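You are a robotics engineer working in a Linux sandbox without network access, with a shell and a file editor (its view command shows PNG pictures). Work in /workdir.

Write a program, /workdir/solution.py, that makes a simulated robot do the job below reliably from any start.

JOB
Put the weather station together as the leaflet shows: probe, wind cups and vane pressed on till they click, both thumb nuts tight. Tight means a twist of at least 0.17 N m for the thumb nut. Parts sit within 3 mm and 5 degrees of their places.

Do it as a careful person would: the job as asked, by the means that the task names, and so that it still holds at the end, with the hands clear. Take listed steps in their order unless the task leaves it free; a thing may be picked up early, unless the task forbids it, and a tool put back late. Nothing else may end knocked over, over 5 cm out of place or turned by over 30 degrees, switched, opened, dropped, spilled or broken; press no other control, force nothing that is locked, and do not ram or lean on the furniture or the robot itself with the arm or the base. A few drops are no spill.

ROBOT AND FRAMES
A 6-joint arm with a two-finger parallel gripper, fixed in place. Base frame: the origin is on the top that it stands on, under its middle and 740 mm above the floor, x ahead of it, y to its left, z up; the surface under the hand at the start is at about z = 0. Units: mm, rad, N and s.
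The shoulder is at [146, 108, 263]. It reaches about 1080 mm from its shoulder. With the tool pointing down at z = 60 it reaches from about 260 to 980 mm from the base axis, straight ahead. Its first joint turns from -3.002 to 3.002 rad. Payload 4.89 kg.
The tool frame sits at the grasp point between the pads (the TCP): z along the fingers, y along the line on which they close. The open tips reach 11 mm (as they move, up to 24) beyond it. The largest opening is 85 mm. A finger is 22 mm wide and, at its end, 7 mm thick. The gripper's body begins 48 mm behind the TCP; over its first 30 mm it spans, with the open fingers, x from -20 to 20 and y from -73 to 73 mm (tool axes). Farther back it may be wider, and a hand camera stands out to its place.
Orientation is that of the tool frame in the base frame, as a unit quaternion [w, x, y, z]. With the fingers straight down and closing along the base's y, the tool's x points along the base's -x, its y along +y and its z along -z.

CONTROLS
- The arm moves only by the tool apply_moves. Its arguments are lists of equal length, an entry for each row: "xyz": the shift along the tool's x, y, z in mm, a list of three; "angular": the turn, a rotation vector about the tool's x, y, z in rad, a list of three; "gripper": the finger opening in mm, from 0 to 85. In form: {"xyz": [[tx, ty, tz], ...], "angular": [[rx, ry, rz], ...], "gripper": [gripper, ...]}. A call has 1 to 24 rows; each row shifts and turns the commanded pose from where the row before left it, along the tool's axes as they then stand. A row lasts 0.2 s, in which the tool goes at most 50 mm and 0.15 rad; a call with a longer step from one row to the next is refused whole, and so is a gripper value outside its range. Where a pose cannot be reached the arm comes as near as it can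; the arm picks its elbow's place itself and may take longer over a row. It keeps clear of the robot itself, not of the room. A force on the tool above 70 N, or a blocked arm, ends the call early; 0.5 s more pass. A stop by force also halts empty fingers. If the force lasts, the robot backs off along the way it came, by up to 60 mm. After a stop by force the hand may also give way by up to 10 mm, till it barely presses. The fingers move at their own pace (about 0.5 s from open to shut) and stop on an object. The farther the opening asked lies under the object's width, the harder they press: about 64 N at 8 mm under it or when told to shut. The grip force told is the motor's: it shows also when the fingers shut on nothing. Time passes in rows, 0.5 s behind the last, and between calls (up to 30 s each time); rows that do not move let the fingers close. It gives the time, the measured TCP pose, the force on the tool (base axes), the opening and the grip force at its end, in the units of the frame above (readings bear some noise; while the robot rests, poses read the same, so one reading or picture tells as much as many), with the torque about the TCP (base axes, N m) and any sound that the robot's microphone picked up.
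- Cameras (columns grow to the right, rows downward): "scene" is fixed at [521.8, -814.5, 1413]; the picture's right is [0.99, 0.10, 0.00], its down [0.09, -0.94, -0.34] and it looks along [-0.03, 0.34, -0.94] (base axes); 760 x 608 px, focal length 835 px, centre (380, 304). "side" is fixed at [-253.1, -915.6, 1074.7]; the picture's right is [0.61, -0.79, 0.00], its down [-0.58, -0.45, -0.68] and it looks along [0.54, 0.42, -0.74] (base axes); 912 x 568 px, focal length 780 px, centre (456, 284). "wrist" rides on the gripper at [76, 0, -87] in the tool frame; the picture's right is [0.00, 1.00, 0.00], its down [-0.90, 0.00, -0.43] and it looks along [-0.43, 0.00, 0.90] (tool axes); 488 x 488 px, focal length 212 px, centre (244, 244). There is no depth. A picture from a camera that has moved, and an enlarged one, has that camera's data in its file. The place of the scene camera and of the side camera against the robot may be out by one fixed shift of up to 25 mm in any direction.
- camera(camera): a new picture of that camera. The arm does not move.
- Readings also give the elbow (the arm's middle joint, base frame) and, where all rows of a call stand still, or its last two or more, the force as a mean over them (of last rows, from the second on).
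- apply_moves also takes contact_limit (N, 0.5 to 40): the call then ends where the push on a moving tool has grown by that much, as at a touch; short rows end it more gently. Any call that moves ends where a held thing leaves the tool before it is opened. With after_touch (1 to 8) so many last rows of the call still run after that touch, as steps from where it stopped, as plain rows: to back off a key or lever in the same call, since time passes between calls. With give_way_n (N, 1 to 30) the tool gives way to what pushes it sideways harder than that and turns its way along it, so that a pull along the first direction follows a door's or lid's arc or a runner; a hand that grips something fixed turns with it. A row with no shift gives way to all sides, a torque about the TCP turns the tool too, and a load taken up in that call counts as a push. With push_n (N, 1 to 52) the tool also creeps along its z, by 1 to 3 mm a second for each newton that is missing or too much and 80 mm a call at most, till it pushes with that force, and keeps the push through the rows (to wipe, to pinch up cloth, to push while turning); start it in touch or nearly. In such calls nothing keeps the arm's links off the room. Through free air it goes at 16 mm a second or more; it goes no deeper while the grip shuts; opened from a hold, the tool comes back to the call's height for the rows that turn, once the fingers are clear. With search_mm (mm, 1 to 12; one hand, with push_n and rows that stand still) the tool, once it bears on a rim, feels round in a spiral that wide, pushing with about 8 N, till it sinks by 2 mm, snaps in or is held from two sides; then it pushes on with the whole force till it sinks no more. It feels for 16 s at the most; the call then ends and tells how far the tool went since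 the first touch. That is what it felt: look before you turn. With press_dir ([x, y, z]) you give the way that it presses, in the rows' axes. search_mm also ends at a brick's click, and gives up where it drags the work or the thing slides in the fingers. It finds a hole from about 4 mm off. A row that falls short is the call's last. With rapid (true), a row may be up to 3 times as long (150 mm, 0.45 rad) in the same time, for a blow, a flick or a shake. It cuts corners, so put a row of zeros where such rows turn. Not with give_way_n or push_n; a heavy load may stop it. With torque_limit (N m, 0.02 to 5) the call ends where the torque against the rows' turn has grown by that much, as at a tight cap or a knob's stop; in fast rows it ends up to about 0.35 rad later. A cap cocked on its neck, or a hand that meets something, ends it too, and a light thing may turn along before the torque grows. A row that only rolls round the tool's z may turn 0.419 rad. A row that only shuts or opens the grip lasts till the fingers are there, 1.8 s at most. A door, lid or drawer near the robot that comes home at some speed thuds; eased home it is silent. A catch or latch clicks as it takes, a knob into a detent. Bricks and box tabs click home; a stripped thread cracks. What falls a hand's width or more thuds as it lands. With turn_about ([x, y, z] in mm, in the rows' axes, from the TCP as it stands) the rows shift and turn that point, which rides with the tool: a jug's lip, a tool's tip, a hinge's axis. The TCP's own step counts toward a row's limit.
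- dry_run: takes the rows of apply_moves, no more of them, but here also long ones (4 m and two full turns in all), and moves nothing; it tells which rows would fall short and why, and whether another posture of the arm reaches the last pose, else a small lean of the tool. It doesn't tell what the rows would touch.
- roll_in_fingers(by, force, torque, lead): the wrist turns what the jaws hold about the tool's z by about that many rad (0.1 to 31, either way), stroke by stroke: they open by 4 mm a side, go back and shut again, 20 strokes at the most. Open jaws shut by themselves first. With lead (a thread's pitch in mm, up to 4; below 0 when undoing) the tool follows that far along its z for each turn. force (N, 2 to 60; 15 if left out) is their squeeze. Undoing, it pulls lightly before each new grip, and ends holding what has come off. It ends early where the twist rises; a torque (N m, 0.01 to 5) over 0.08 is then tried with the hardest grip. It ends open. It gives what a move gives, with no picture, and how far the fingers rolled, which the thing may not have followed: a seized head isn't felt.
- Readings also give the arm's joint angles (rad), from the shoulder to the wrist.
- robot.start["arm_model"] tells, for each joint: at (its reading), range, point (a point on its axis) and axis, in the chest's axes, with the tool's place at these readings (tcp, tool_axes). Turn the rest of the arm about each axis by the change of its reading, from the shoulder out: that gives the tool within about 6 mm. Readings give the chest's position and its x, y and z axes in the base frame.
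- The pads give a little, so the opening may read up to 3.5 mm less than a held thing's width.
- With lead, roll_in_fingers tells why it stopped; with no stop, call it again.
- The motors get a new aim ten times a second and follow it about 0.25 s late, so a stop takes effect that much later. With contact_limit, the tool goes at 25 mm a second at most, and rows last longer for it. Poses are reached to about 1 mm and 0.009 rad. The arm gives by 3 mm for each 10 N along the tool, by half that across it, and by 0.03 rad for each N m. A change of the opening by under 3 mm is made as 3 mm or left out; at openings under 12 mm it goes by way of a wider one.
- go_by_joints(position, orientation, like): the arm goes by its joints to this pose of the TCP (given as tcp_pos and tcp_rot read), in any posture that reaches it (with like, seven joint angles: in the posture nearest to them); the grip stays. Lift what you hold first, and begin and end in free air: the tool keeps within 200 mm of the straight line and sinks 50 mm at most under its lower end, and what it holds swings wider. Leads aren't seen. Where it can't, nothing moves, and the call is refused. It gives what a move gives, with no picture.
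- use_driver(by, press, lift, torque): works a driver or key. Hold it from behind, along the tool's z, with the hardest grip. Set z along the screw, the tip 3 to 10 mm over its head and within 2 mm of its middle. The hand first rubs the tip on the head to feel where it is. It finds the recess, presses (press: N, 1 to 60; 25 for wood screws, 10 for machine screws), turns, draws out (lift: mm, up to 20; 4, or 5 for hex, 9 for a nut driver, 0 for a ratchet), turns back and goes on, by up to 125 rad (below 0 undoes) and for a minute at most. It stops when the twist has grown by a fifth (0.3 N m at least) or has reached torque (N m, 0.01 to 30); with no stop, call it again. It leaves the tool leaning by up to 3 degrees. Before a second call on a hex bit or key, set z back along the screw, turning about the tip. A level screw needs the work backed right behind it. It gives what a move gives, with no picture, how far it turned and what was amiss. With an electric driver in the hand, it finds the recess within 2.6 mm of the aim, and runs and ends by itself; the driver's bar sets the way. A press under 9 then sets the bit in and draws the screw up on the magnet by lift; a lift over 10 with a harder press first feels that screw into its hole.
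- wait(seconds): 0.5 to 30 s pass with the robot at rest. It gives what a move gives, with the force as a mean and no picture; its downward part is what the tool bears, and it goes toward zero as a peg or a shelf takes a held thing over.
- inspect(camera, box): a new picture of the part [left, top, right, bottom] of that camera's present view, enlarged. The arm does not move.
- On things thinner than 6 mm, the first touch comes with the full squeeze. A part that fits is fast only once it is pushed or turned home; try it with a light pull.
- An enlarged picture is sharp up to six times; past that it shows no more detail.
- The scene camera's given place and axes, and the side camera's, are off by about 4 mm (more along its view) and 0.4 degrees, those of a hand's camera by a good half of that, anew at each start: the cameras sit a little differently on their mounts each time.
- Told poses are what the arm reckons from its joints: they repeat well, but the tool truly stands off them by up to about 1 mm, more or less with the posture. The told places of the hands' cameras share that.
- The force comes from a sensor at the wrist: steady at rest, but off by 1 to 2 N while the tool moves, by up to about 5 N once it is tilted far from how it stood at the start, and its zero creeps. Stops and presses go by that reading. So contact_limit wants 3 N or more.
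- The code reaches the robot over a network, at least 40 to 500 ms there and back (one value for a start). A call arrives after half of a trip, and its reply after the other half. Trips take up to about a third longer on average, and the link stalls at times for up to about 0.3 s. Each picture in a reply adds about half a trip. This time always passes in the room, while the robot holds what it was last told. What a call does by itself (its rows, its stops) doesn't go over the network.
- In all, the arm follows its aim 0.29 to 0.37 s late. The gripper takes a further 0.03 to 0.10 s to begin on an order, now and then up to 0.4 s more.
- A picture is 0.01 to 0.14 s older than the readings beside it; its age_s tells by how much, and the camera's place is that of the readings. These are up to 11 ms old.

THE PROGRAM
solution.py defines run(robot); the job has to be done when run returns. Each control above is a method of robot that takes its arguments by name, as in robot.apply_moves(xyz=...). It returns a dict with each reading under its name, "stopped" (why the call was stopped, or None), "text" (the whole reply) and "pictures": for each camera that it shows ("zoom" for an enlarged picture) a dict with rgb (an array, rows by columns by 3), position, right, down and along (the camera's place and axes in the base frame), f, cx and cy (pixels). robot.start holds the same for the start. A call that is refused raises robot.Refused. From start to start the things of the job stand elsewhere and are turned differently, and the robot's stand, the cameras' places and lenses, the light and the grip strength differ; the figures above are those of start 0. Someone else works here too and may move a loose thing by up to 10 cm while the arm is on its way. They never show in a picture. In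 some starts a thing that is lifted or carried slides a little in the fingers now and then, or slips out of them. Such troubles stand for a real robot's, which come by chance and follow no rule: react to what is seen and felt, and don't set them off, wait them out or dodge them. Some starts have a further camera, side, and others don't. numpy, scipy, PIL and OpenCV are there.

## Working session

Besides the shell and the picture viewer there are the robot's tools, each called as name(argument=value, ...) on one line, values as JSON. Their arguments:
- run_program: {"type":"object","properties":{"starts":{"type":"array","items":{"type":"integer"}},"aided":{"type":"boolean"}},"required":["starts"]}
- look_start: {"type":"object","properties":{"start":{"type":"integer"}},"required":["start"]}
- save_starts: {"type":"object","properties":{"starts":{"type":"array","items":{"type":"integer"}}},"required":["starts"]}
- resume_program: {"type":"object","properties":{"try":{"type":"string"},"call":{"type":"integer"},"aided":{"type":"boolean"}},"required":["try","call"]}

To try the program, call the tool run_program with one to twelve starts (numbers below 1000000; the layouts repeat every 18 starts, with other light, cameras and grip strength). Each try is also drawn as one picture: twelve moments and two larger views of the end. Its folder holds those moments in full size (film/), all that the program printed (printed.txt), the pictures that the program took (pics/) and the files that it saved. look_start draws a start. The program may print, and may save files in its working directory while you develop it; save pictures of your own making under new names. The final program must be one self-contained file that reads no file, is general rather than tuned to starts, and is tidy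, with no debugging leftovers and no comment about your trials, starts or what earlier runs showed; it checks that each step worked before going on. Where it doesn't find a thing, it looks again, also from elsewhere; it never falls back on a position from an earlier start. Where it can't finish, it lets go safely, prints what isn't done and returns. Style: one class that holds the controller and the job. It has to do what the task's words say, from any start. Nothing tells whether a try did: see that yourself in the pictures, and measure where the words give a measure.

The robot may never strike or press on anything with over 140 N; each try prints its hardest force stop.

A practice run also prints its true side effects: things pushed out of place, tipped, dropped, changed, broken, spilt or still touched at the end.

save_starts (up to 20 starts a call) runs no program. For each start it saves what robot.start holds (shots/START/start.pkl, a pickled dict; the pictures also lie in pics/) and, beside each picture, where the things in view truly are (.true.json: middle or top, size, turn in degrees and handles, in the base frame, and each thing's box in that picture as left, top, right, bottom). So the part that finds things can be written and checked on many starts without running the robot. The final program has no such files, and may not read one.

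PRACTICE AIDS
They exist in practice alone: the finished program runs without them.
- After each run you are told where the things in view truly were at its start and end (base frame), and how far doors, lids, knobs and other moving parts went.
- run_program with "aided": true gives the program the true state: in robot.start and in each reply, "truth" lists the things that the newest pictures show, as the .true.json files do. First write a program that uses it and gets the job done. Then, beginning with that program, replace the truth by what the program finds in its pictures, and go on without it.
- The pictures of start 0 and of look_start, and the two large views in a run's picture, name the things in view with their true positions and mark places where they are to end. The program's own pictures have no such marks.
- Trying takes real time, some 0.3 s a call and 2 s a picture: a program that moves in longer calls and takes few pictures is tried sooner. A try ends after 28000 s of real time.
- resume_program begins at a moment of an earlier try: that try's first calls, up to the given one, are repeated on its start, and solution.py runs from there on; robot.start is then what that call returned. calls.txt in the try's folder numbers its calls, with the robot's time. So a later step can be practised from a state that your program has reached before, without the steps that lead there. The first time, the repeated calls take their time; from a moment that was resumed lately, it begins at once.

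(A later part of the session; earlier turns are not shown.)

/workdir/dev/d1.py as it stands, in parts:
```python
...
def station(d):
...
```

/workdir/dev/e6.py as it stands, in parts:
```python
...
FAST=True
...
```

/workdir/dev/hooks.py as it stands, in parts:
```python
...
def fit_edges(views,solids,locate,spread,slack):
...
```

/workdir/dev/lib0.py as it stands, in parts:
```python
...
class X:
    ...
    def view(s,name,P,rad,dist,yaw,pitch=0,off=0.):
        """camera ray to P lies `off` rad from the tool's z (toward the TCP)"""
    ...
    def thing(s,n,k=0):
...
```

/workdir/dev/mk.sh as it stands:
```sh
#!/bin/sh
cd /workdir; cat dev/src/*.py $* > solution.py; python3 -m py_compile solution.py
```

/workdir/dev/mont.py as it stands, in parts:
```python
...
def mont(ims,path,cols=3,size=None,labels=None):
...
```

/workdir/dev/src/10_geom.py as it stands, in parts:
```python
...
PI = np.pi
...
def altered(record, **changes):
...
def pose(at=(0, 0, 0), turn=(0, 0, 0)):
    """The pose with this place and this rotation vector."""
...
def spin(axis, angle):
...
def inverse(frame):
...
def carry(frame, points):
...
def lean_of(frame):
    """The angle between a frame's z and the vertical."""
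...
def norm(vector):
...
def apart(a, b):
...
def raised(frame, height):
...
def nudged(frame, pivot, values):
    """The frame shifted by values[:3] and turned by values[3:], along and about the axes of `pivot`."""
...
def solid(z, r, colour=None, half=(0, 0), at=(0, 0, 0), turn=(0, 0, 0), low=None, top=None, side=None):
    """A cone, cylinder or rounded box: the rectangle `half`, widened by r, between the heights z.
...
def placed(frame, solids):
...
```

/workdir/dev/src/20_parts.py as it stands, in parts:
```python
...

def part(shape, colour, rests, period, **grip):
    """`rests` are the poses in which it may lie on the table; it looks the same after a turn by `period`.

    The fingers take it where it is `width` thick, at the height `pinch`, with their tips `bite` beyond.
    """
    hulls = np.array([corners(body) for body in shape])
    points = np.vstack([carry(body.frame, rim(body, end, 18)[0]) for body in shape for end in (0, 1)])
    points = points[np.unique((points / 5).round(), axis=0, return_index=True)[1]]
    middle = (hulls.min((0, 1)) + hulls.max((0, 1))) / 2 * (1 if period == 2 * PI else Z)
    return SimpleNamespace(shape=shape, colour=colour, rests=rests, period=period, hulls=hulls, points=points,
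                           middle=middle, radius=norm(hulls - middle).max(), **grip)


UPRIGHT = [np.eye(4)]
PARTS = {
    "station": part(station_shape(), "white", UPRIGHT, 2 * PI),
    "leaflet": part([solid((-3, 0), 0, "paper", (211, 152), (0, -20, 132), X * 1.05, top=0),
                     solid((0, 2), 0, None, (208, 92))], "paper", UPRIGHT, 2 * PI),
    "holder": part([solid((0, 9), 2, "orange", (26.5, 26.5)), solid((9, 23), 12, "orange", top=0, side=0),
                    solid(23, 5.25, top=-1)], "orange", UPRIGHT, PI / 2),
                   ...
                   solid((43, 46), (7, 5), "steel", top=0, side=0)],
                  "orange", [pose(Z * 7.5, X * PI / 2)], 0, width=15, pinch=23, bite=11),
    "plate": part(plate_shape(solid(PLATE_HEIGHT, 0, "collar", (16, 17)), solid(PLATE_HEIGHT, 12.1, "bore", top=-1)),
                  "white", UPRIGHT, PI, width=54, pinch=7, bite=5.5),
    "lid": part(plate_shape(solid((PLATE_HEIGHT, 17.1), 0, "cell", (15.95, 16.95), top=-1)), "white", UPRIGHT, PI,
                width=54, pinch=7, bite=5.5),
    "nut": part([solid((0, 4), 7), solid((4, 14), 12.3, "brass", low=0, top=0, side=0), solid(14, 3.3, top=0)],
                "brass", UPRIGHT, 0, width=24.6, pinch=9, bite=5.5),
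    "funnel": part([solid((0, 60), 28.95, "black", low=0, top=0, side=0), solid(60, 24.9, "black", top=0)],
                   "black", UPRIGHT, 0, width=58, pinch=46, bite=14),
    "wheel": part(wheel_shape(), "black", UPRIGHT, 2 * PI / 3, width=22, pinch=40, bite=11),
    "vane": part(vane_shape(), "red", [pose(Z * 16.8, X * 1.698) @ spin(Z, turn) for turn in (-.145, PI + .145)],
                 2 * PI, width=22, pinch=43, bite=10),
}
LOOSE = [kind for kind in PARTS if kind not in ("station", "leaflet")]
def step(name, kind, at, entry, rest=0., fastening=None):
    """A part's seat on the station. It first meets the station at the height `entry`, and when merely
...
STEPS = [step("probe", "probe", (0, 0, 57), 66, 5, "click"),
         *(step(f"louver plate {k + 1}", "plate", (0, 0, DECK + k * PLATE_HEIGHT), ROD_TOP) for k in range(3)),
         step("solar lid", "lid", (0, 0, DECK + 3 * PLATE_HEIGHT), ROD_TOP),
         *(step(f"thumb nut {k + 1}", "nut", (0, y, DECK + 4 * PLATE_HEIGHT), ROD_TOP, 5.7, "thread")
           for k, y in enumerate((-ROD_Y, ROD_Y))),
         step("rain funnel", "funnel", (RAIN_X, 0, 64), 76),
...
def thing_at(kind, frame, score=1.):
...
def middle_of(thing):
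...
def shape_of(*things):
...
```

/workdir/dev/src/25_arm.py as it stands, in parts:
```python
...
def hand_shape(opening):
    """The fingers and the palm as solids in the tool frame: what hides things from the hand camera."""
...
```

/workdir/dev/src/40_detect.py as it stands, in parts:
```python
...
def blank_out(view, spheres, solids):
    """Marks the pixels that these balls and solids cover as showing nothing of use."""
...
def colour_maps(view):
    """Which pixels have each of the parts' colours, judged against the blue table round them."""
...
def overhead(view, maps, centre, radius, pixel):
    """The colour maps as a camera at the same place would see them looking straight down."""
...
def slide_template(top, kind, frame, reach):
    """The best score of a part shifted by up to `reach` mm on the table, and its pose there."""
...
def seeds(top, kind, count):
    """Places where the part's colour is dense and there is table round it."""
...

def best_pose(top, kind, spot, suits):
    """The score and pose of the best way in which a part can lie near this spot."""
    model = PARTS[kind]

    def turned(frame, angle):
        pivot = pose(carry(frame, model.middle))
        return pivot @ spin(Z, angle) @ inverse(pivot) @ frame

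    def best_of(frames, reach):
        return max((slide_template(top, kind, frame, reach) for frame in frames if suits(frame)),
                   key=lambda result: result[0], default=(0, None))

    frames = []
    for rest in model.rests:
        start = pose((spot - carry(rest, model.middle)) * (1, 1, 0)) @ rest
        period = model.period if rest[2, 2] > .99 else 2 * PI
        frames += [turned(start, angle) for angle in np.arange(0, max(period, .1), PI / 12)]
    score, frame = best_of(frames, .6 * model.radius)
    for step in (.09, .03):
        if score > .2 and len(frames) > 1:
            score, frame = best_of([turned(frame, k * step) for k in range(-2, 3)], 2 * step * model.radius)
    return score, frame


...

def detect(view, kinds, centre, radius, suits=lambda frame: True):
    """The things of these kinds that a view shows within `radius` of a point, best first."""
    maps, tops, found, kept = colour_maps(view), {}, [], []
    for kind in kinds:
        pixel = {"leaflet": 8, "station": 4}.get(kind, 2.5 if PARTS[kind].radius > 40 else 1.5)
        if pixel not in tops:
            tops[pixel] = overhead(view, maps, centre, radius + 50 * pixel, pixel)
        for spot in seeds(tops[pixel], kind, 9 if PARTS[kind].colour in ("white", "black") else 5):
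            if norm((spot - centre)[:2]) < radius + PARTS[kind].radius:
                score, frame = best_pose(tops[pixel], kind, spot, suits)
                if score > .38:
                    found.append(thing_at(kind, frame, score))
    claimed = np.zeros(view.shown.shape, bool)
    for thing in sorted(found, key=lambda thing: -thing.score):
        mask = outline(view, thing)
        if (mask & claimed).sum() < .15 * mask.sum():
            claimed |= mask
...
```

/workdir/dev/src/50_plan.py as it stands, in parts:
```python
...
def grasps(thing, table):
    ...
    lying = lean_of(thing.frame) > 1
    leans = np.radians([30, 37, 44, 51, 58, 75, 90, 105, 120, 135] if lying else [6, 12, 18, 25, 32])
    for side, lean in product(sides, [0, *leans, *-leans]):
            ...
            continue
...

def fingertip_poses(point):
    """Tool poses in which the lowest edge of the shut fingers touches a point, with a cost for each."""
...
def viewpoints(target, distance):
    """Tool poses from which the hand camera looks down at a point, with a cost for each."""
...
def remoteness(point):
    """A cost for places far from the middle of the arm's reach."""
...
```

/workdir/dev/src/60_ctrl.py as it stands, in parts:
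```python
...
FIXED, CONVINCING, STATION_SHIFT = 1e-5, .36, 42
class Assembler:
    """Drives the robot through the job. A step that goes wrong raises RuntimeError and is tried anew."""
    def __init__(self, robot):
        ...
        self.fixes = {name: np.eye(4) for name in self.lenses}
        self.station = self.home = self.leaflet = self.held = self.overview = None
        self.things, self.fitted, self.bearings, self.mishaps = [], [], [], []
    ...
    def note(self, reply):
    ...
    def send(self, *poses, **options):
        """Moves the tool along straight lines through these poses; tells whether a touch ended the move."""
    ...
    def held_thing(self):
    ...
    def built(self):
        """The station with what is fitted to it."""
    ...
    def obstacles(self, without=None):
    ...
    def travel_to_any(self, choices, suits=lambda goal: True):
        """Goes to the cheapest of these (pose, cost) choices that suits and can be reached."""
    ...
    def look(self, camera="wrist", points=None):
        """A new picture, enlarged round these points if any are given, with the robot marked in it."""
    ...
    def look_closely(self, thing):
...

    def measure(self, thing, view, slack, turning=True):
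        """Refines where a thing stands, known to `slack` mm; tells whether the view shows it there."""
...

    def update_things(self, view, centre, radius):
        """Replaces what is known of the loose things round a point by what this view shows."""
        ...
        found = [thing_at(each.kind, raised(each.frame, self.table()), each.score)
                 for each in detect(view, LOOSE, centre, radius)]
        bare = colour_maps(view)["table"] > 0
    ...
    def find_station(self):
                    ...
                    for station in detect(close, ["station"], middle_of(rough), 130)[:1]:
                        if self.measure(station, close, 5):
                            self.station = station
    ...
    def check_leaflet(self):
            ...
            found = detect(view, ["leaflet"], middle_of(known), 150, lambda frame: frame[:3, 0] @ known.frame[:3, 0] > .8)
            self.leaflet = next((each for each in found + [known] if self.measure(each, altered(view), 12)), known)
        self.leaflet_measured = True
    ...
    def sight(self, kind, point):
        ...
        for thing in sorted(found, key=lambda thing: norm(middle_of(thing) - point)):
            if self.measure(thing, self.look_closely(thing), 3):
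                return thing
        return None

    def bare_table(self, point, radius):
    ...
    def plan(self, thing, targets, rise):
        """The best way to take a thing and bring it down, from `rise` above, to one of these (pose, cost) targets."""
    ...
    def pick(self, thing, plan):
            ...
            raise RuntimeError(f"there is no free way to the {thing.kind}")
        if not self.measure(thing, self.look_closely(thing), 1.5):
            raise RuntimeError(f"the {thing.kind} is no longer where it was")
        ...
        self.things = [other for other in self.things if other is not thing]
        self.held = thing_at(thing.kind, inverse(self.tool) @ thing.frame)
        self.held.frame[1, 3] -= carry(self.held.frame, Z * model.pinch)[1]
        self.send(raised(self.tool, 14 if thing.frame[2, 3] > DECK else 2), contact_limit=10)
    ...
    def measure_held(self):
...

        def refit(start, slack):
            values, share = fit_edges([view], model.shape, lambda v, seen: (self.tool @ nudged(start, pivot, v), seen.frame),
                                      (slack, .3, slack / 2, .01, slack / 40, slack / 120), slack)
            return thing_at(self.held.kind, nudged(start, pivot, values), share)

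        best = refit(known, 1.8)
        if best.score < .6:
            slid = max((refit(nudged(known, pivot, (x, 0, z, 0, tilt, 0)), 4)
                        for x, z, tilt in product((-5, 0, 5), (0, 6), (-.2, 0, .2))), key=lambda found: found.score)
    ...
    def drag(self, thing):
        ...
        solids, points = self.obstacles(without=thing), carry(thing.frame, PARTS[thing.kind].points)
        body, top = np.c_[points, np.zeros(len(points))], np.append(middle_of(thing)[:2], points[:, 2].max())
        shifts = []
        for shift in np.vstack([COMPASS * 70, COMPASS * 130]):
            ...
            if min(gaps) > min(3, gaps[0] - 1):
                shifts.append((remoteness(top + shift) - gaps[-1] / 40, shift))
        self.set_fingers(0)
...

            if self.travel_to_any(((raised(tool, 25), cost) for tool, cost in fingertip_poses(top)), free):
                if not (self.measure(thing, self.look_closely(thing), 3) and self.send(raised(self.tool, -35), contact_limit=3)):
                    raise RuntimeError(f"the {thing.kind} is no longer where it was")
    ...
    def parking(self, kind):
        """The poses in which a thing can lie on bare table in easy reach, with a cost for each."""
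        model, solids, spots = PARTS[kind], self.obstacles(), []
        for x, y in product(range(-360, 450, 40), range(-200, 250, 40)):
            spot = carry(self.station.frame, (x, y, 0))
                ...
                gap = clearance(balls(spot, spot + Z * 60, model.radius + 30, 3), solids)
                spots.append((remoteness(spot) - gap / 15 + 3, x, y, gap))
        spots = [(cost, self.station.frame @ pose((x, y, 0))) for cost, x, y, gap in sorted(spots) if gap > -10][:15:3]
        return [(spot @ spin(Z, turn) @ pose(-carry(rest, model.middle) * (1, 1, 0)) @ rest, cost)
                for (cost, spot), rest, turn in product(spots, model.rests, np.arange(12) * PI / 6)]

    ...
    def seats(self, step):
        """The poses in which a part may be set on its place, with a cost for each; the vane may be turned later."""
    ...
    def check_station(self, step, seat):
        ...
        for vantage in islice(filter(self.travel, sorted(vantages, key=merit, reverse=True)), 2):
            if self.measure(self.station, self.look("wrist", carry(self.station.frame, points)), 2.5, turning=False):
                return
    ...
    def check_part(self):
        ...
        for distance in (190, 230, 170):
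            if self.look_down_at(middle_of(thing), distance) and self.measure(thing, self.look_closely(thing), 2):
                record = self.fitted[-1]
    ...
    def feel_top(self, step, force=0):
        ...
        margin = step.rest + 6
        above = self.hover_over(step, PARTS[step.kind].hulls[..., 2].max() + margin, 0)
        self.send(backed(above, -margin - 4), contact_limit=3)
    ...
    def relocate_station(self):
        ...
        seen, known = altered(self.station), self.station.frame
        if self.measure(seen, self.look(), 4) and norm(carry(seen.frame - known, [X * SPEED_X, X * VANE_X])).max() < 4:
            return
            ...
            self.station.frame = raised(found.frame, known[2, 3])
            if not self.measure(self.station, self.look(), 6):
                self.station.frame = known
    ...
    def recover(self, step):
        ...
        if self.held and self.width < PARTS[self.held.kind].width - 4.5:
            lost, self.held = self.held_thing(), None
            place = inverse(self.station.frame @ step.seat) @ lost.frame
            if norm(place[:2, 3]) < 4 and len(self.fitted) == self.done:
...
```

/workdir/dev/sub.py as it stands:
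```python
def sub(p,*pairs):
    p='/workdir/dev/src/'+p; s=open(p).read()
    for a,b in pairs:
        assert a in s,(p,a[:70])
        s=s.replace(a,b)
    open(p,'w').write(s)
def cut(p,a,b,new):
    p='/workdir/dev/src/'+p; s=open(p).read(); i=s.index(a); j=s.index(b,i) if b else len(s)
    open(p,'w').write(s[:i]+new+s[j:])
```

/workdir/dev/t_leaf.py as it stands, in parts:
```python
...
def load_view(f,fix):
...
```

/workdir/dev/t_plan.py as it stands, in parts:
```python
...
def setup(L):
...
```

```bash
cd /workdir; python3 dev/sm.py 25 | sed -E 's/( h\.[0-9]+){18}/ MULTI/g' | cut -c1-400
```

```text
== 025_start71
 SURVEY fin.79 .61 CALIBRATE cal.69 reg.79 fin.79 station [549.2 121.9 1. ] 49.75  t67
probe#24: .93 leaflet [347.4 406.4] 49.7 .89 .93 h.96 L48 | .64 h.98 H [-0.3 -0. 4.8] SNAP .71 seen [-0.5 -0.9 57. ] 60.1 t87
1#64: .90 .98 h.93 L0 | .84 h.85 H [-0.2 -0.4 -0. ] .88 seen [-0.2 -0.3 56. ] 0.5 t51
2#93: .96 .99 h.92 L0 | .78 h.87 H [-0.2 -0. 0. ] .94 seen [-0.1 0.2 72. ] -179.5 t57
3#122: 1 .97 h.99 L25 | .69 h.86 H [-0.3 0.4 -0.4] .93 seen [0.3 -0.8 88. ] -179.6 t80
lid#157: .95 DRAG .91 .95 .89 h.93 L0 | .84 h.83 H [-0.3 -0.7 -0.2] .94 seen [0.4 0.6 104. ] -179.8 t100
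1#199: .65 .89 h.93 L0 | .86 h.75 H [-0.4 0.7 0.1] .73 seen [0.2 -32. 125.7] -90.0 t57
2#229: .75 .90 h.98 L0 | .64 h.82 H [-0.3 -0.1 0.1] .77 seen [-0.3 32. 125.7] -60.0 t49
funnel#257: .93 .98 h.92 L0 | .79 h.94 H [0.6 0.7 0. ] .98 seen [85.5 -0.3 64. ] -60.0 t55
cups#287: .82 .79 h.86 L12 | .62 h.87 H [0.2 0.2 1.6] .74 seen [-110. -0.5 96.6] -119.9 fast False PRESS_HOME SNAP top -0.63 .78 seen [-109.8 -0.2 95. ] -119.9 t167
vane#347: .67 .73 h.75 L11 | .76 h.60 .70 h.72 H [-0.4 -0.4 0.6] .63 seen [195.3 0.3 96.6] 149.1 fast False .69 h.69 L0 | .38 MULTI h.18 H [0.3 -0. 1.4] SNAP .69 seen [195. 0.2 95. ] -0.4 t250
== 025_start74
 SURVEY fin.91 .55 CALIBRATE cal.74 reg.73 fin.90 station [630.2 151.4 0.4] -136.19  t67
probe#24: .76 leaflet [380. 410.7] 57.8 .92 .94 h.93 L53 | .86 h.93 H [-0.2 0.4 4.2] SNAP .76 seen [0.2 0.2 57. ] -90.1 t83
1#63: .89 .98 h.88 L0 | .86 h.73 H [0.7 -0.7 0.2] 1 seen [-0.7 0.6 56. ] 179.9 t55
2#93: .88 .99 h.88 L0 | .77 MULTI h.47 .85 h.76 H [0.6 -0. 0.3] .96 seen [-0.2 0.6 72. ] 180.0 t101
3#139: .93 DRAG .99 [stopped in row 12: the force on the tool passed its limit at 70 N (the] RECOVER .64 .95 .99 h.99 L0 | .75 h.65 H [-0.4 -0.5 0.8] .93 seen [-0. 0.3 88. ] 0.3 t112
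lid#183: .91 .96 h.91 L6 | .87 MULTI h.38 H [-0.3 0.3 -0.3] .95 seen [0.3 -0.4 104. ] 179.9 t65
1#207: .82 .97 h.99 L0 | .75 h.99 H [0. -0.3 -1. ] .90 seen [0.3 -32.1 125.7] 150.0 t51
2#236: .76 .99 h.81 L0 | .68 h.96 H [0.2 -0.2 -0.5] .90 seen [0.4 32.1 125.7] 150.0 t51
funnel#265: .91 .99 h.95 L0 | .77 h.91 H [0.1 -0.2 -0.3] .96 seen [85.2 -0.3 64. ] 120.0 t55
cups#294: .87 .82 h.90 L0 | .68 h.80 H [-0.1 0. 1.5] SNAP .86 seen [-110. -0. 95.] -120.1 t93
vane#331: .72 .72 h.79 L31 | .30 .50 h.80 H [0.1 -0.3 1.9] .73 seen [194.8 -0.3 96.6] -0.0 fast False PRESS_HOME SNAP top -0.02 .68 seen [194.5 -0.2 95. ] 0.0 t195
== 025_start77
 SURVEY fin.78 .66 CALIBRATE cal.73 reg.72 fin.89 station [300.7 -438.6 -0.1] 90.03  t75
probe#24: .81 leaflet [-38.4 -433.7] 78.9 .96 .95 h.87 L15 PUT_DOWN .93 .93 h.99 L53 | .66 h.96 H [-0.3 -0.5 5.2] SNAP .79 seen [0.4 -0.1 57. ] -90.0 t146
1#91: .92 .98 h.98 L0 | .74 MULTI h.43 .74 h.76 H [0.5 -0.3 0.8] 1 seen [0.1 -0.3 56. ] -179.9 t88
2#127: .93 .98 h1 L0 | .75 h.73 H [-0.1 0.3 -0.1] .95 seen [0.4 -0.1 72. ] 179.9 t62
3#152: .97 .98 h.98 L1 | .57 h.74 H [-0.2 0.5 0.3] .86 seen [0.3 0.1 88. ] -0.0 t76
lid#185: .90 .83 h.83 L0 | .68 h.79 H [-0. 0.2 -0.3] .95 seen [0.2 -0.3 104. ] 0.1 t65
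1#214: .68 .80 h.86 L0 | .45 h.75 .51 h.80 H [-0.6 -0.2 0.4] .71 seen [0. -31.7 125.7] -120.0 t76
2#252: .68 .88 h.96 L0 | .71 h.95 H [-0.7 -0.3 -0.2] .74 seen [-0.2 32. 125.7] -120.0 t49
funnel#278: 1 .96 h.95 L0 | .80 h.98 H [0.3 -0.3 -0.2] .97 seen [85.3 -0.2 64. ] -60.0 t55
cups#309: .81 .79 h.76 L0 | .85 h.84 H [0.2 -0.2 1.5] SNAP .85 seen [-110.3 -0.1 95. ] -119.8 t106
vane#345: .81 .72 h.88 L11 PUT_DOWN [stopped in row 14: the held thing left the tool; the commanded pose is] RECOVER .54 SURVEY .16 [no loose vane is to be seen') tcp [257. 165. 150.] F [0.6 0.3 0.6]] RECOVER .58 SURVEY .17 [no loose vane is to be seen') tcp [271. 150. 148.] F [0.5 0. 0.5]] RECOVER .59 SURVEY .19 [no loose vane is to be seen') tcp [238. 171. 156.] F [0.4 0.3 0.4]] RECOVER .55 SURV
== 025_start81
 SURVEY fin.75 .69 CALIBRATE cal.70 reg.76 fin.77 station [480.9 49. 0.4] 43.93  t77
probe#25: .87 leaflet [347.6 316.7] 61.0 SURVEY [no loose probe is to be seen') tcp [766. 543. 188.] F [-0.2 0. 0.7]] RECOVER .63 .80 leaflet [357. 318.4] 61.6 SURVEY [no loose probe is to be seen') tcp [745. 537. 190.] F [-0.3 -0.1 0.3]] RECOVER .77 SURVEY [no loose probe is to be seen') tcp [730. 523. 189.] F [0. 0. 0.]] RECOVER .74 SURVEY [no loose probe is to be seen') tcp [800. 485. 188.] F [
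```

```bash
cd /workdir && awk '/>fit louver plate 3/{f=1} /fit solar/{f=0} f' runs/025_start74/log.txt | grep -v "leaflet" | cut -c1-200 | head -14; sed -n 148,160p runs/025_start74/calls.txt | tr '\n' ';'; echo; grep -A4 ">put_down" runs/025_start77/log.txt | cut -c1-200 | tail -5; ls runs/025_start81/pics | grep png | head -24 | tr '\n' ' '; grep -B1 -A1 "refit 0.4[0-9]" runs/025_start74/log.txt | grep -A1 measure | head -8; python3 - <<'E'
import sys,glob; sys.path.insert(0,'/workdir/dev'); from mont import mont
import cv2
fs=sorted(glob.glob('/workdir/runs/025_start81/pics/*wrist.png'))[3:6]
mont([cv2.imread(f)[...,::-1] for f in fs],'/workdir/dev/view/a.png',3,488)
E
```

```text
>fit louver plate 3 #139
>find plate #139
  fit47 measure 0.93 [ 2.15 -1.78  0.  ] [-0.     0.    -0.012] 
  at [ 232. -118.    8.] r 209.0
>drag plate #143
  fit48 measure 0.99 [ 0.54 -0.3   0.  ] [ 0. -0.  0.] 
  #147 t248.7 apply_moves {'contact_limit': 3} z[234.8, -119.7, 38.2] F[1.1, 0.2, 2.2] T[-0.02, 0.13, 0.04] w0.0 stop=stopped in row 1: TOUCH {}
  #148 t251.6 apply_moves {'push_n': 5, 'press_dir': [0.001217144347523541, 0.39255803170371273, 0.9197264323180803]} z[322.6, -179.4, 37.2] F[0.6, 0.3, 2.0] T[0.0, 0.13, 0.02] w0.0 stop=stopped in ro
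!drag RuntimeError('stopped in row 12: the force on the tool passed its limit at 70 N (the readings are from after the stop); the commanded pose is now the measured one') tcp [ 323. -179.   37.] F [0.
>recover louver plate 3 #148
  fit49 measure 0.64 [ 0.08  0.47 -0.  ] [-0.     0.    -0.003] 
>find plate #154
  fit50 measure 0.95 [ 0.89 -0.79  0.  ] [-0.    0.   -0.01] 
  at [ 318. -176.    8.] r 313.0
148 251.6 s apply_moves;149 252.9 s apply_moves;150 254.6 s apply_moves;151 256.4 s apply_moves;152 261.5 s apply_moves;153 265.9 s apply_moves;154 266.0 s camera;155 270.9 s apply_moves;156 272.8 s apply_moves;157 272.9 s camera;158 275.5 s inspect;159 277.4 s apply_moves;160 280.6 s apply_moves;
>put_down wind vane #363
  #365 t625.2 apply_moves {} z[53.0, -788.3, 56.5] F[-0.7, -0.4, 0.1] T[0.09, -0.09, 0.05] w15.3 stop=stopped in row 14: the held thing left the tool {'mean force': [-0.49, -0.71, -0.25]}
!put_down RuntimeError('stopped in row 14: the held thing left the tool; the commanded pose is now the measured one') tcp [  53. -788.   56.] F [-0.7 -0.4  0.1]
>recover wind vane #365
  fit91 measure 0.54 [ 0.68  0.07 -0.  ] [-0.     0.    -0.005] 
000_scene.png 000_side.png 000_wrist.png 002_scene.png 005_scene.png 008_wrist.png 012_zoom.png 015_zoom.png 017_zoom.png 020_zoom.png 022_zoom.png 025_zoom.png 027_zoom.png 030_zoom.png 032_zoom.png 035_wrist.png 036_scene.png 040_scene.png 043_wrist.png 048_wrist.png 051_wrist.png 053_wrist.png 056_wrist.png 058_wrist.png 
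```

View /workdir/dev/view/a.png

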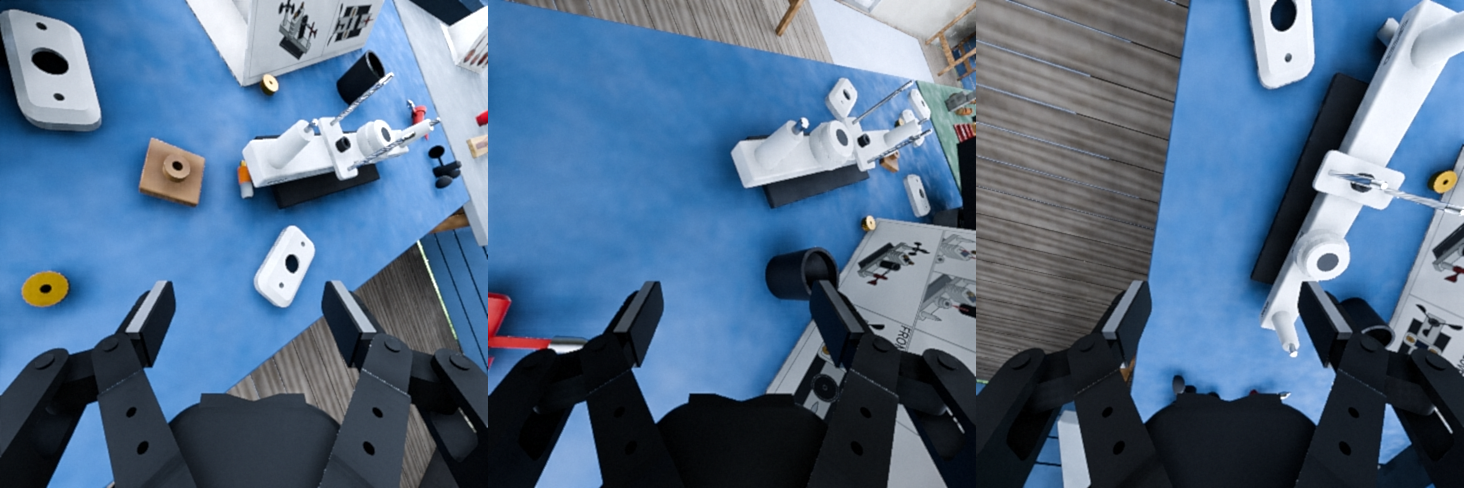

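```bash
cd /workdir && cat > /tmp/q.py <<'E'
exec(open('/workdir/dev/t_leaf.py').read().split("if __name__")[0])
S=pickle.load(open('runs/025_start81/state_s0.pkl','rb')); fix=S['fixes']['wrist']
v=load_view('runs/025_start81/pics/043_wrist.json',fix)
P=carry(S['station'].frame,X*-126)
blank_out(v,np.zeros((0,4)),placed(v.told@inverse(S['mount']),hand_shape(85))+shape_of(S['station']))
print([(t.kind,middle_of(t).round(),round(t.score,2)) for t in detect(v,LOOSE,P,190)])
maps=colour_maps(v); top=overhead(v,maps,P,265,1.5)
for sp in seeds(top,'probe',5): print(sp.round(),best_pose(top,'probe',sp,lambda f:True)[0])
F=pose((391,-43,7.5),Z*np.radians(32))@spin(X,PI/2)@pose(Z*-23)
print(slide_template(top,'probe',F,6)[0])
c=lambda im: cv2.resize(np.ascontiguousarray(im[140:220,205:285]),(400,400),interpolation=cv2.INTER_NEAREST)
m=np.dstack([maps['orange']*255+maps['steel']*120,maps['steel']*160+maps['red']*255,maps['table']*255]).clip(0,255).astype(np.uint8)
d='runs/025_start74/pics/'
fs=[f for f in sorted(glob.glob(d+'1[5-8]*wrist.png'))][:2]; print(fs)
mont([c(v.rgb),c(m)]+[cv2.imread(f)[...,::-1] for f in fs]+[cv2.imread(f'runs/025_start74/fit{k:03d}.jpg')[...,::-1] for k in (48,25,26)]+[cv2.imread(f'runs/025_start71/fit{k:03d}.jpg')[...,::-1] for k in (73,)],'dev/view/a.png',4,400)
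E
python3 /tmp/q.py; grep -n "measure 0.77" -A1 runs/025_start74/log.txt | head -3;  grep -n "measure 0.38" -A1 runs/025_start71/log.txt | head -3
```

```text
[('holder', array([318., -83.,  12.]), np.float32(0.84)), ('plate', array([ 484., -114.,    8.]), np.float32(0.66))]
[ 303. -111.    8.] 0.18750785
[ 345. -101.    8.] 0.19277796
[293. -67.   8.] 0.2124872
[335. -56.   8.] 0.19796056
[ 327. -113.    8.] 0.17819254
0.6833668
['runs/025_start74/pics/170_wrist.png', 'runs/025_start74/pics/184_wrist.png']
69:  fit24 measure 0.77 [0.19 0.18 0.  ] [0. 0. 0.] 
70-  fit25 refit 0.53 [ 1.44 -0.22  2.29] [-0.004  0.033  0.001] 
--
251:  fit76 measure 0.38 [-0.28  0.5  -0.  ] [-0. -0.  0.] 
252-  fit77 refit 0.56 [-0.27 -0.96  0.12] [0.012 0.013 0.003] 
```

View /workdir/dev/view/a.png

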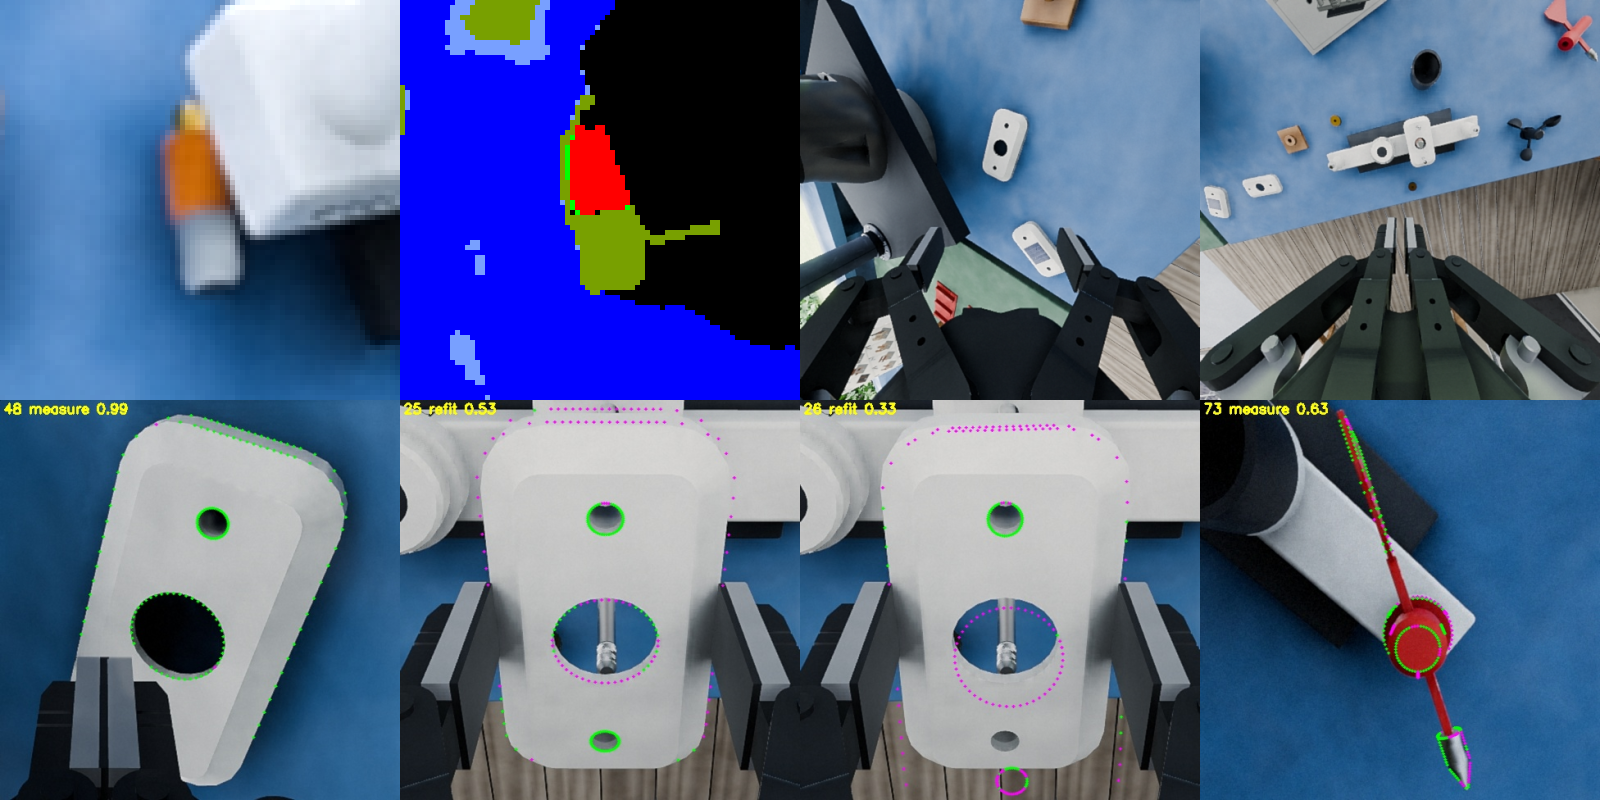

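```bash
cd /workdir && cat > dev/e8.py <<'E'


def run(robot):
    A=Assembler.__new__(Assembler); A.robot=robot; A.clicked=False; A.opening=0; A.note(robot.start)
    shift=np.array([108.1,-72.2,0]); T=A.tool
    print(T[:3,3],A.force)
    for k in range(1,7):
        try: A.send(*[pose(shift*(k-1+j/2)/6)@T for j in (1,2)])
        except RuntimeError as e: print(str(e)[:60])
        print(k,A.tool[:3,3].round(1),A.force,A.width)
    A.send(raised(A.tool,40)); robot.camera(camera='wrist')
E
dev/mk.sh dev/e8.py; grep -h "#148" runs/025_start74/log.txt | cut -c150-420; grep -A3 ">drag" runs/025_start71/log.txt | cut -c1-330
```

```text
.3, 2.0] T[0.0, 0.13, 0.02] w0.0 stop=stopped in row 12: the force on the tool passed its limit at 70 N (the readings are from after the stop) {'stops so far': '1, the hardest at 70 N'}

>drag lid #161
  fit34 measure 0.91 [0.14 0.15 0.  ] [0.    0.    0.002] 
  #165 t283.6 apply_moves {'contact_limit': 3} z[217.1, -234.9, 41.4] F[1.1, -0.9, 2.5] T[0.03, 0.09, -0.01] w0.0 stop=stopped in row 1: TOUCH {}
>check_leaflet #167
```

resume_program(try="025_start74", call=147)

```text
start 74: the program ran to its end; ended at 258 s after 8 calls; force stops 0; side effects: none; picture: runs/026_start74/film.png
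truly, at the start (base frame, mm): weather station base middle [600.0, 122.0, 66.0], turned -136.0 degrees; louver plate middle [233.0, -118.0, 8.0], turned -47.0 degrees; louver plate middle [465.0, -98.0, 8.0], turned -110.0 degrees; louver plate middle [436.0, -232.0, 8.0], turned 8.0 degrees; solar lid middle [213.0, -297.0, 9.0], turned 15.0 degrees; rain funnel middle [571.0, 272.0, 30.0], turned -2.0 degrees; temperature probe middle [560.0, -70.0, 8.0], turned -99.0 degrees; thumb nut middle [438.0, 89.0, 7.0], turned -120.0 degrees; thumb nut middle [688.0, 37.0, 7.0], turned 0.0 degrees; wind cup wheel middle [871.0, 290.0, 25.0], turned -53.0 degrees; wind vane middle [796.0, 480.0, 14.0], turned 171.0 degrees; probe holder middle [361.0, -7.0, 12.0], turned 45.0 degrees; weather station leaflet middle [380.0, 412.0, 133.0], turned 58.0 degrees
truly, at the end (base frame, mm): weather station base middle [600.0, 122.0, 66.0], turned -136.0 degrees; louver plate middle [258.0, -134.0, 8.0], turned -47.0 degrees; louver plate middle [631.0, 151.0, 80.0], turned -136.0 degrees; louver plate middle [631.0, 151.0, 64.0], turned 44.0 degrees; solar lid middle [213.0, -297.0, 9.0], turned 15.0 degrees; rain funnel middle [571.0, 272.0, 30.0], turned -2.0 degrees; temperature probe middle [631.0, 151.0, 80.0], turned -136.0 degrees; thumb nut middle [438.0, 89.0, 7.0], turned -120.0 degrees; thumb nut middle [688.0, 37.0, 7.0], turned 0.0 degrees; wind cup wheel middle [871.0, 290.0, 25.0], turned -53.0 degrees; wind vane middle [796.0, 480.0, 14.0], turned 171.0 degrees; probe holder middle [361.0, -7.0, 12.0], turned 45.0 degrees
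[ 234.9 -119.9   38.5] [1.1 0.2 2.2]
1 [ 252.8 -132.3   39.4] [-1.9  0.6  4.7] 0.0
2 [ 271.5 -144.    39.6] [ 1.1  1.9 16. ] 0.0
3 [ 287.9 -156.2   35.1] [ 0.6 -1.2  4.3] 0.0
4 [ 307.1 -167.4   40.2] [ 0.1 -0.6 -0.5] 0.0
5 [ 325.7 -180.7   38.6] [-0.2  0.6 -0.1] 0.0
6 [ 343.1 -192.3   38.1] [0.  0.3 0.1] 0.0
```

```bash
cd /workdir
cat > /tmp/ed.py <<'E'
exec(open('/workdir/dev/sub.py').read())
sub('20_parts.py',
('''def part(shape, colour, rests, period, **grip):
    """`rests` are the poses in which it may lie on the table; it looks the same after a turn by `period`.

''','''def part(shape, colour, rests, period, falls=(), **grip):
    """`rests` are the poses in which it lies on the table, `falls` further ones in which it may land.

    It looks the same after a turn by `period`.
'''),
('''    return SimpleNamespace(shape=shape, colour=colour, rests=rests, period=period, hulls=hulls, points=points,
                           middle=middle, radius=norm(hulls - middle).max(), **grip)
''','''    return SimpleNamespace(shape=shape, colour=colour, rests=rests, falls=list(falls), period=period, hulls=hulls,
                           points=points, middle=middle, radius=norm(hulls - middle).max(), top=hulls[..., 2].max(), **grip)


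def on_side(radius):
    return pose(Z * radius, X * PI / 2)


def overturned(height):
    return pose(Z * height, X * PI)
'''),
('"orange", [pose(Z * 7.5, X * PI / 2)], 0,','"orange", [on_side(7.5)], 0,'),
('"white", UPRIGHT, PI, width=54, pinch=7, bite=5.5),','"white", UPRIGHT, PI, [overturned(16)], width=54, pinch=7, bite=5.5),'),
('''"white", UPRIGHT, PI,
                width=54''','''"white", UPRIGHT, PI,
                [overturned(17.1)], width=54'''),
('solid((0, 4), 7), solid((4, 14)','solid((0, 4), 7, "brass"), solid((4, 14)'),
('"brass", UPRIGHT, 0, width','"brass", UPRIGHT, 0, [on_side(12.3), overturned(14)], width'),
('"black", UPRIGHT, 0, width=58','"black", UPRIGHT, 0, [on_side(29)], width=58'),
('2 * PI, width=22, pinch=43','2 * PI, UPRIGHT, width=22, pinch=43'),
)
sub('40_detect.py',
('def best_pose(top, kind, spot, suits):\n    """The score and pose of the best way in which a part can lie near this spot."""',
 'def best_pose(top, kind, rests, spot, suits):\n    """The score and pose of the best way in which a part can lie near this spot."""'),
('    for rest in model.rests:\n','    for rest in rests:\n'),
('period = model.period if rest[2, 2] > .99 else 2 * PI','period = model.period if abs(rest[2, 2]) > .99 else 2 * PI'),
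('def detect(view, kinds, centre, radius, suits=lambda frame: True):','def detect(view, kinds, centre, radius, suits=lambda frame: True, fallen=None):'),
('''        for spot in seeds(tops[pixel], kind, 9 if PARTS[kind].colour in ("white", "black") else 5):
''','''        rests = PARTS[kind].rests + PARTS[kind].falls * (kind == fallen)
        for spot in seeds(tops[pixel], kind, 14 if kind == "probe" else 9):
'''),
('best_pose(tops[pixel], kind, spot, suits)','best_pose(tops[pixel], kind, rests, spot, suits)'))
sub('50_plan.py',('[30, 37, 44, 51, 58, 75, 90, 105, 120, 135] if lying','[30, 37, 44, 51, 58, 75, 90, 105, 125, 135] if lying'))
F='60_ctrl.py'
cut(F,'    def measure(self','    def update_things','''    def measure(self, thing, views, slack, turning=True):
        """Refines where a thing stands, known to `slack` mm; tells whether the views show it there."""
        others = [each for each in self.built() + self.things if apart(each.frame, thing.frame) > .01]
        others = shape_of(*others, *([self.held_thing()] if self.held else []))
        model, pivot, start = PARTS[thing.kind], pose(middle_of(thing)), thing.frame
        rocking = thing.kind == "vane" and lean_of(start) > 1
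        spread = (slack, slack, *((.15, .04, .04) if rocking else [FIXED] * 3), slack / model.radius if turning else FIXED)
        values, thing.score = fit_edges([altered(view, hiders=view.hiders + others) for view in views], model.shape,
                                        lambda v, seen: (nudged(start, pivot, v), seen.frame), spread, slack)
        if thing.score > CONVINCING:
            thing.frame = nudged(start, pivot, values)
        return thing.score > CONVINCING

''')
sub(F,
('self.measure(station, close, 5)','self.measure(station, [close], 5)'),
('self.measure(each, altered(view), 12)','self.measure(each, [view], 12)'),
('self.look_closely(thing), 1.5)','[self.look_closely(thing)], 1.5)'),
('self.measure(thing, self.look_closely(thing), 3) and self.send','self.measure(thing, [self.look_closely(thing)], 3) and self.send'),
('self.look_closely(thing), 2)','[self.look_closely(thing)], 2)'),
('self.look("wrist", carry(self.station.frame, points)), 2.5','[self.look("wrist", carry(self.station.frame, points))], 2.5'),
('self.measure(seen, self.look(), 4)','self.measure(seen, [self.look()], 4)'),
('self.measure(self.station, self.look(), 6)','self.measure(self.station, [self.look()], 6)'),
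('detect(view, LOOSE, centre, radius)]','detect(view, LOOSE, centre, radius, fallen=self.fallen)]'),
('self.station = self.home = self.leaflet = self.held = self.overview = None','self.station = self.home = self.leaflet = self.held = self.overview = self.fallen = None'),
('''            if self.measure(thing, self.look_closely(thing), 3):
                return thing
        return None
''','''            views = [self.look_closely(thing)]
            if kind == self.fallen and abs(thing.frame[2, 2]) > .9 and any(lean_of(fall) > 3 for fall in PARTS[kind].falls):
                self.tell_way_up(thing, views)
            if self.measure(thing, views, 3):
                return thing
        return None

    def tell_way_up(self, thing, views):
        """Decides, with a further view at a slant, which way up a flat thing has landed."""
        if self.travel_to_any(choice for choice in viewpoints(middle_of(thing), 210) if lean_of(choice[0]) < PI - .45):
            views.append(self.look_closely(thing))
        shares = []
        for _ in range(2):
            thing.frame = thing.frame @ overturned(PARTS[thing.kind].top)
            self.measure(thing, views, 3)
            shares.append(thing.score + .05 * thing.frame[2, 2])
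        if shares[0] > shares[1]:
            thing.frame = thing.frame @ overturned(PARTS[thing.kind].top)
'''),
('''            lost, self.held = self.held_thing(), None
''','''            lost, self.held, self.fallen = self.held_thing(), None, self.held.kind
'''),
('''        self.held = thing_at(thing.kind, inverse(self.tool) @ thing.frame)
''','''        self.held = thing_at(thing.kind, inverse(self.tool) @ thing.frame, 0)
'''),
('''        def refit(start, slack):
            values, share = fit_edges([view], model.shape, lambda v, seen: (self.tool @ nudged(start, pivot, v), seen.frame),
                                      (slack, .3, slack / 2, .01, slack / 40, slack / 120), slack)
            return thing_at(self.held.kind, nudged(start, pivot, values), share)

        best = refit(known, 1.8)
        if best.score < .6:
''','''        def refit(start, slack, freedom=1.):
            values, share = fit_edges([view], model.shape, lambda v, seen: (self.tool @ nudged(start, pivot, v), seen.frame),
                                      freedom * np.array([slack, .3, slack / 2, .01, slack / 40, slack / 120]), slack)
            return thing_at(self.held.kind, nudged(start, pivot, values), share)

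        best = refit(known, 1.8)
        if self.held.score:
            unmoved = refit(known, 1, FIXED)
            best = unmoved if unmoved.score > best.score - .12 else best
        if best.score < .55:
'''),
('''        body, top = np.c_[points, np.zeros(len(points))], np.append(middle_of(thing)[:2], points[:, 2].max())
''','''        body, middle = np.c_[points, np.zeros(len(points))], np.append(middle_of(thing)[:2], points[:, 2].max())
        beside_bore = thing.frame[:3, 1] * 22 * (thing.kind == "plate")
'''),
('remoteness(top + shift)','remoteness(middle + shift)'),
('''            if self.travel_to_any(((raised(tool, 25), cost) for tool, cost in fingertip_poses(top)), free):
''','''            spot = middle + beside_bore * np.sign(beside_bore @ shift)
            if self.travel_to_any(((raised(tool, 25), cost) for tool, cost in fingertip_poses(spot)), free):
'''),
('''        """The poses in which a thing can lie on bare table in easy reach, with a cost for each."""
        model, solids, spots = PARTS[kind], self.obstacles(), []
''','''        """The poses in which a thing can be left on bare table in easy reach, with a cost for each.

        One that has landed upside down may be left leaning, so that it tips over the right way.
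        """
        model, solids, spots = PARTS[kind], self.obstacles(), []
        leaning = raised(spin(X, 1.2), -carry(spin(X, 1.2), model.hulls)[..., 2].min())
        rests = model.rests + [fall if lean_of(fall) < 2 else leaning for fall in model.falls if kind == self.fallen]
'''),
('spots.append((remoteness(spot) - gap / 15 + 3, x, y, gap))','spots.append((remoteness(spot) + norm(spot - self.tool[:3, 3]) / 400 - gap / 15 + 3, x, y, gap))'),
('product(spots, model.rests, np.arange(12) * PI / 6)','product(spots, rests, np.arange(12) * PI / 6)'),
('PARTS[step.kind].hulls[..., 2].max() + margin','PARTS[step.kind].top + margin'),
)
E
python3 /tmp/ed.py; cat > /tmp/q.py <<'E'
import sys; sys.argv=['x','[]']
exec(open('/workdir/dev/t_plan.py').read())
for L in (0,3):
  for kind in ('plate','nut','funnel','vane'):
    for f in PARTS[kind].falls:
      out=[]
      for yaw in (0,1,2,4):
        A=setup(L); A.fallen=kind; k=[s.kind for s in STEPS].index(kind); st=STEPS[k]
        A.fitted=[thing_at(s.kind,s.seat) for s in STEPS[:k]]; A.things=[]
        t=thing_at(kind,A.station.frame@pose((40,-140 if L==0 else 140,0),Z*yaw)@f); A.things=[t]
        p=A.plan(t,A.seats(st),st.rise); w='direct'
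        if not p: p=A.plan(t,A.parking(kind),0); w='park'
        out.append(f'{w} {np.degrees(PI-lean_of(t.frame@p.grasp)):.0f}/{np.degrees(PI-lean_of(p.target@p.grasp)):.0f}>{np.degrees(lean_of(p.target)):.0f}' if p else 'NONE')
      print(L,kind,round(np.degrees(lean_of(f))),out,flush=True)
E
timeout 500 python3 /tmp/q.py
```

```text
0 plate 180 ['park 55/56>69', 'park 55/56>69', 'park 55/56>69', 'NONE']
0 nut 90 ['direct 53/44>0', 'direct 53/44>0', 'direct 53/44>0', 'direct 48/51>0']
0 nut 180 ['park 55/35>90', 'park 55/35>90', 'park 55/35>90', 'NONE']
0 funnel 90 ['direct 53/37>0', 'direct 53/37>0', 'direct 53/37>0', 'direct 43/58>0']
0 vane 0 ['direct 0/0>0', 'direct 0/0>0', 'direct 0/0>0', 'direct 0/0>0']
3 plate 180 ['NONE', 'park 55/56>69', 'NONE', 'NONE']
3 nut 90 ['park 15/15>90', 'direct 53/44>0', 'direct 53/44>0', 'park 15/15>90']
3 nut 180 ['NONE', 'park 45/45>90', 'NONE', 'NONE']
3 funnel 90 ['direct 21/75>0', 'direct 54/37>0', 'direct 53/44>0', 'NONE']
3 vane 0 ['direct 0/0>0', 'direct 0/0>0', 'direct 0/0>0', 'direct 0/0>0']
```

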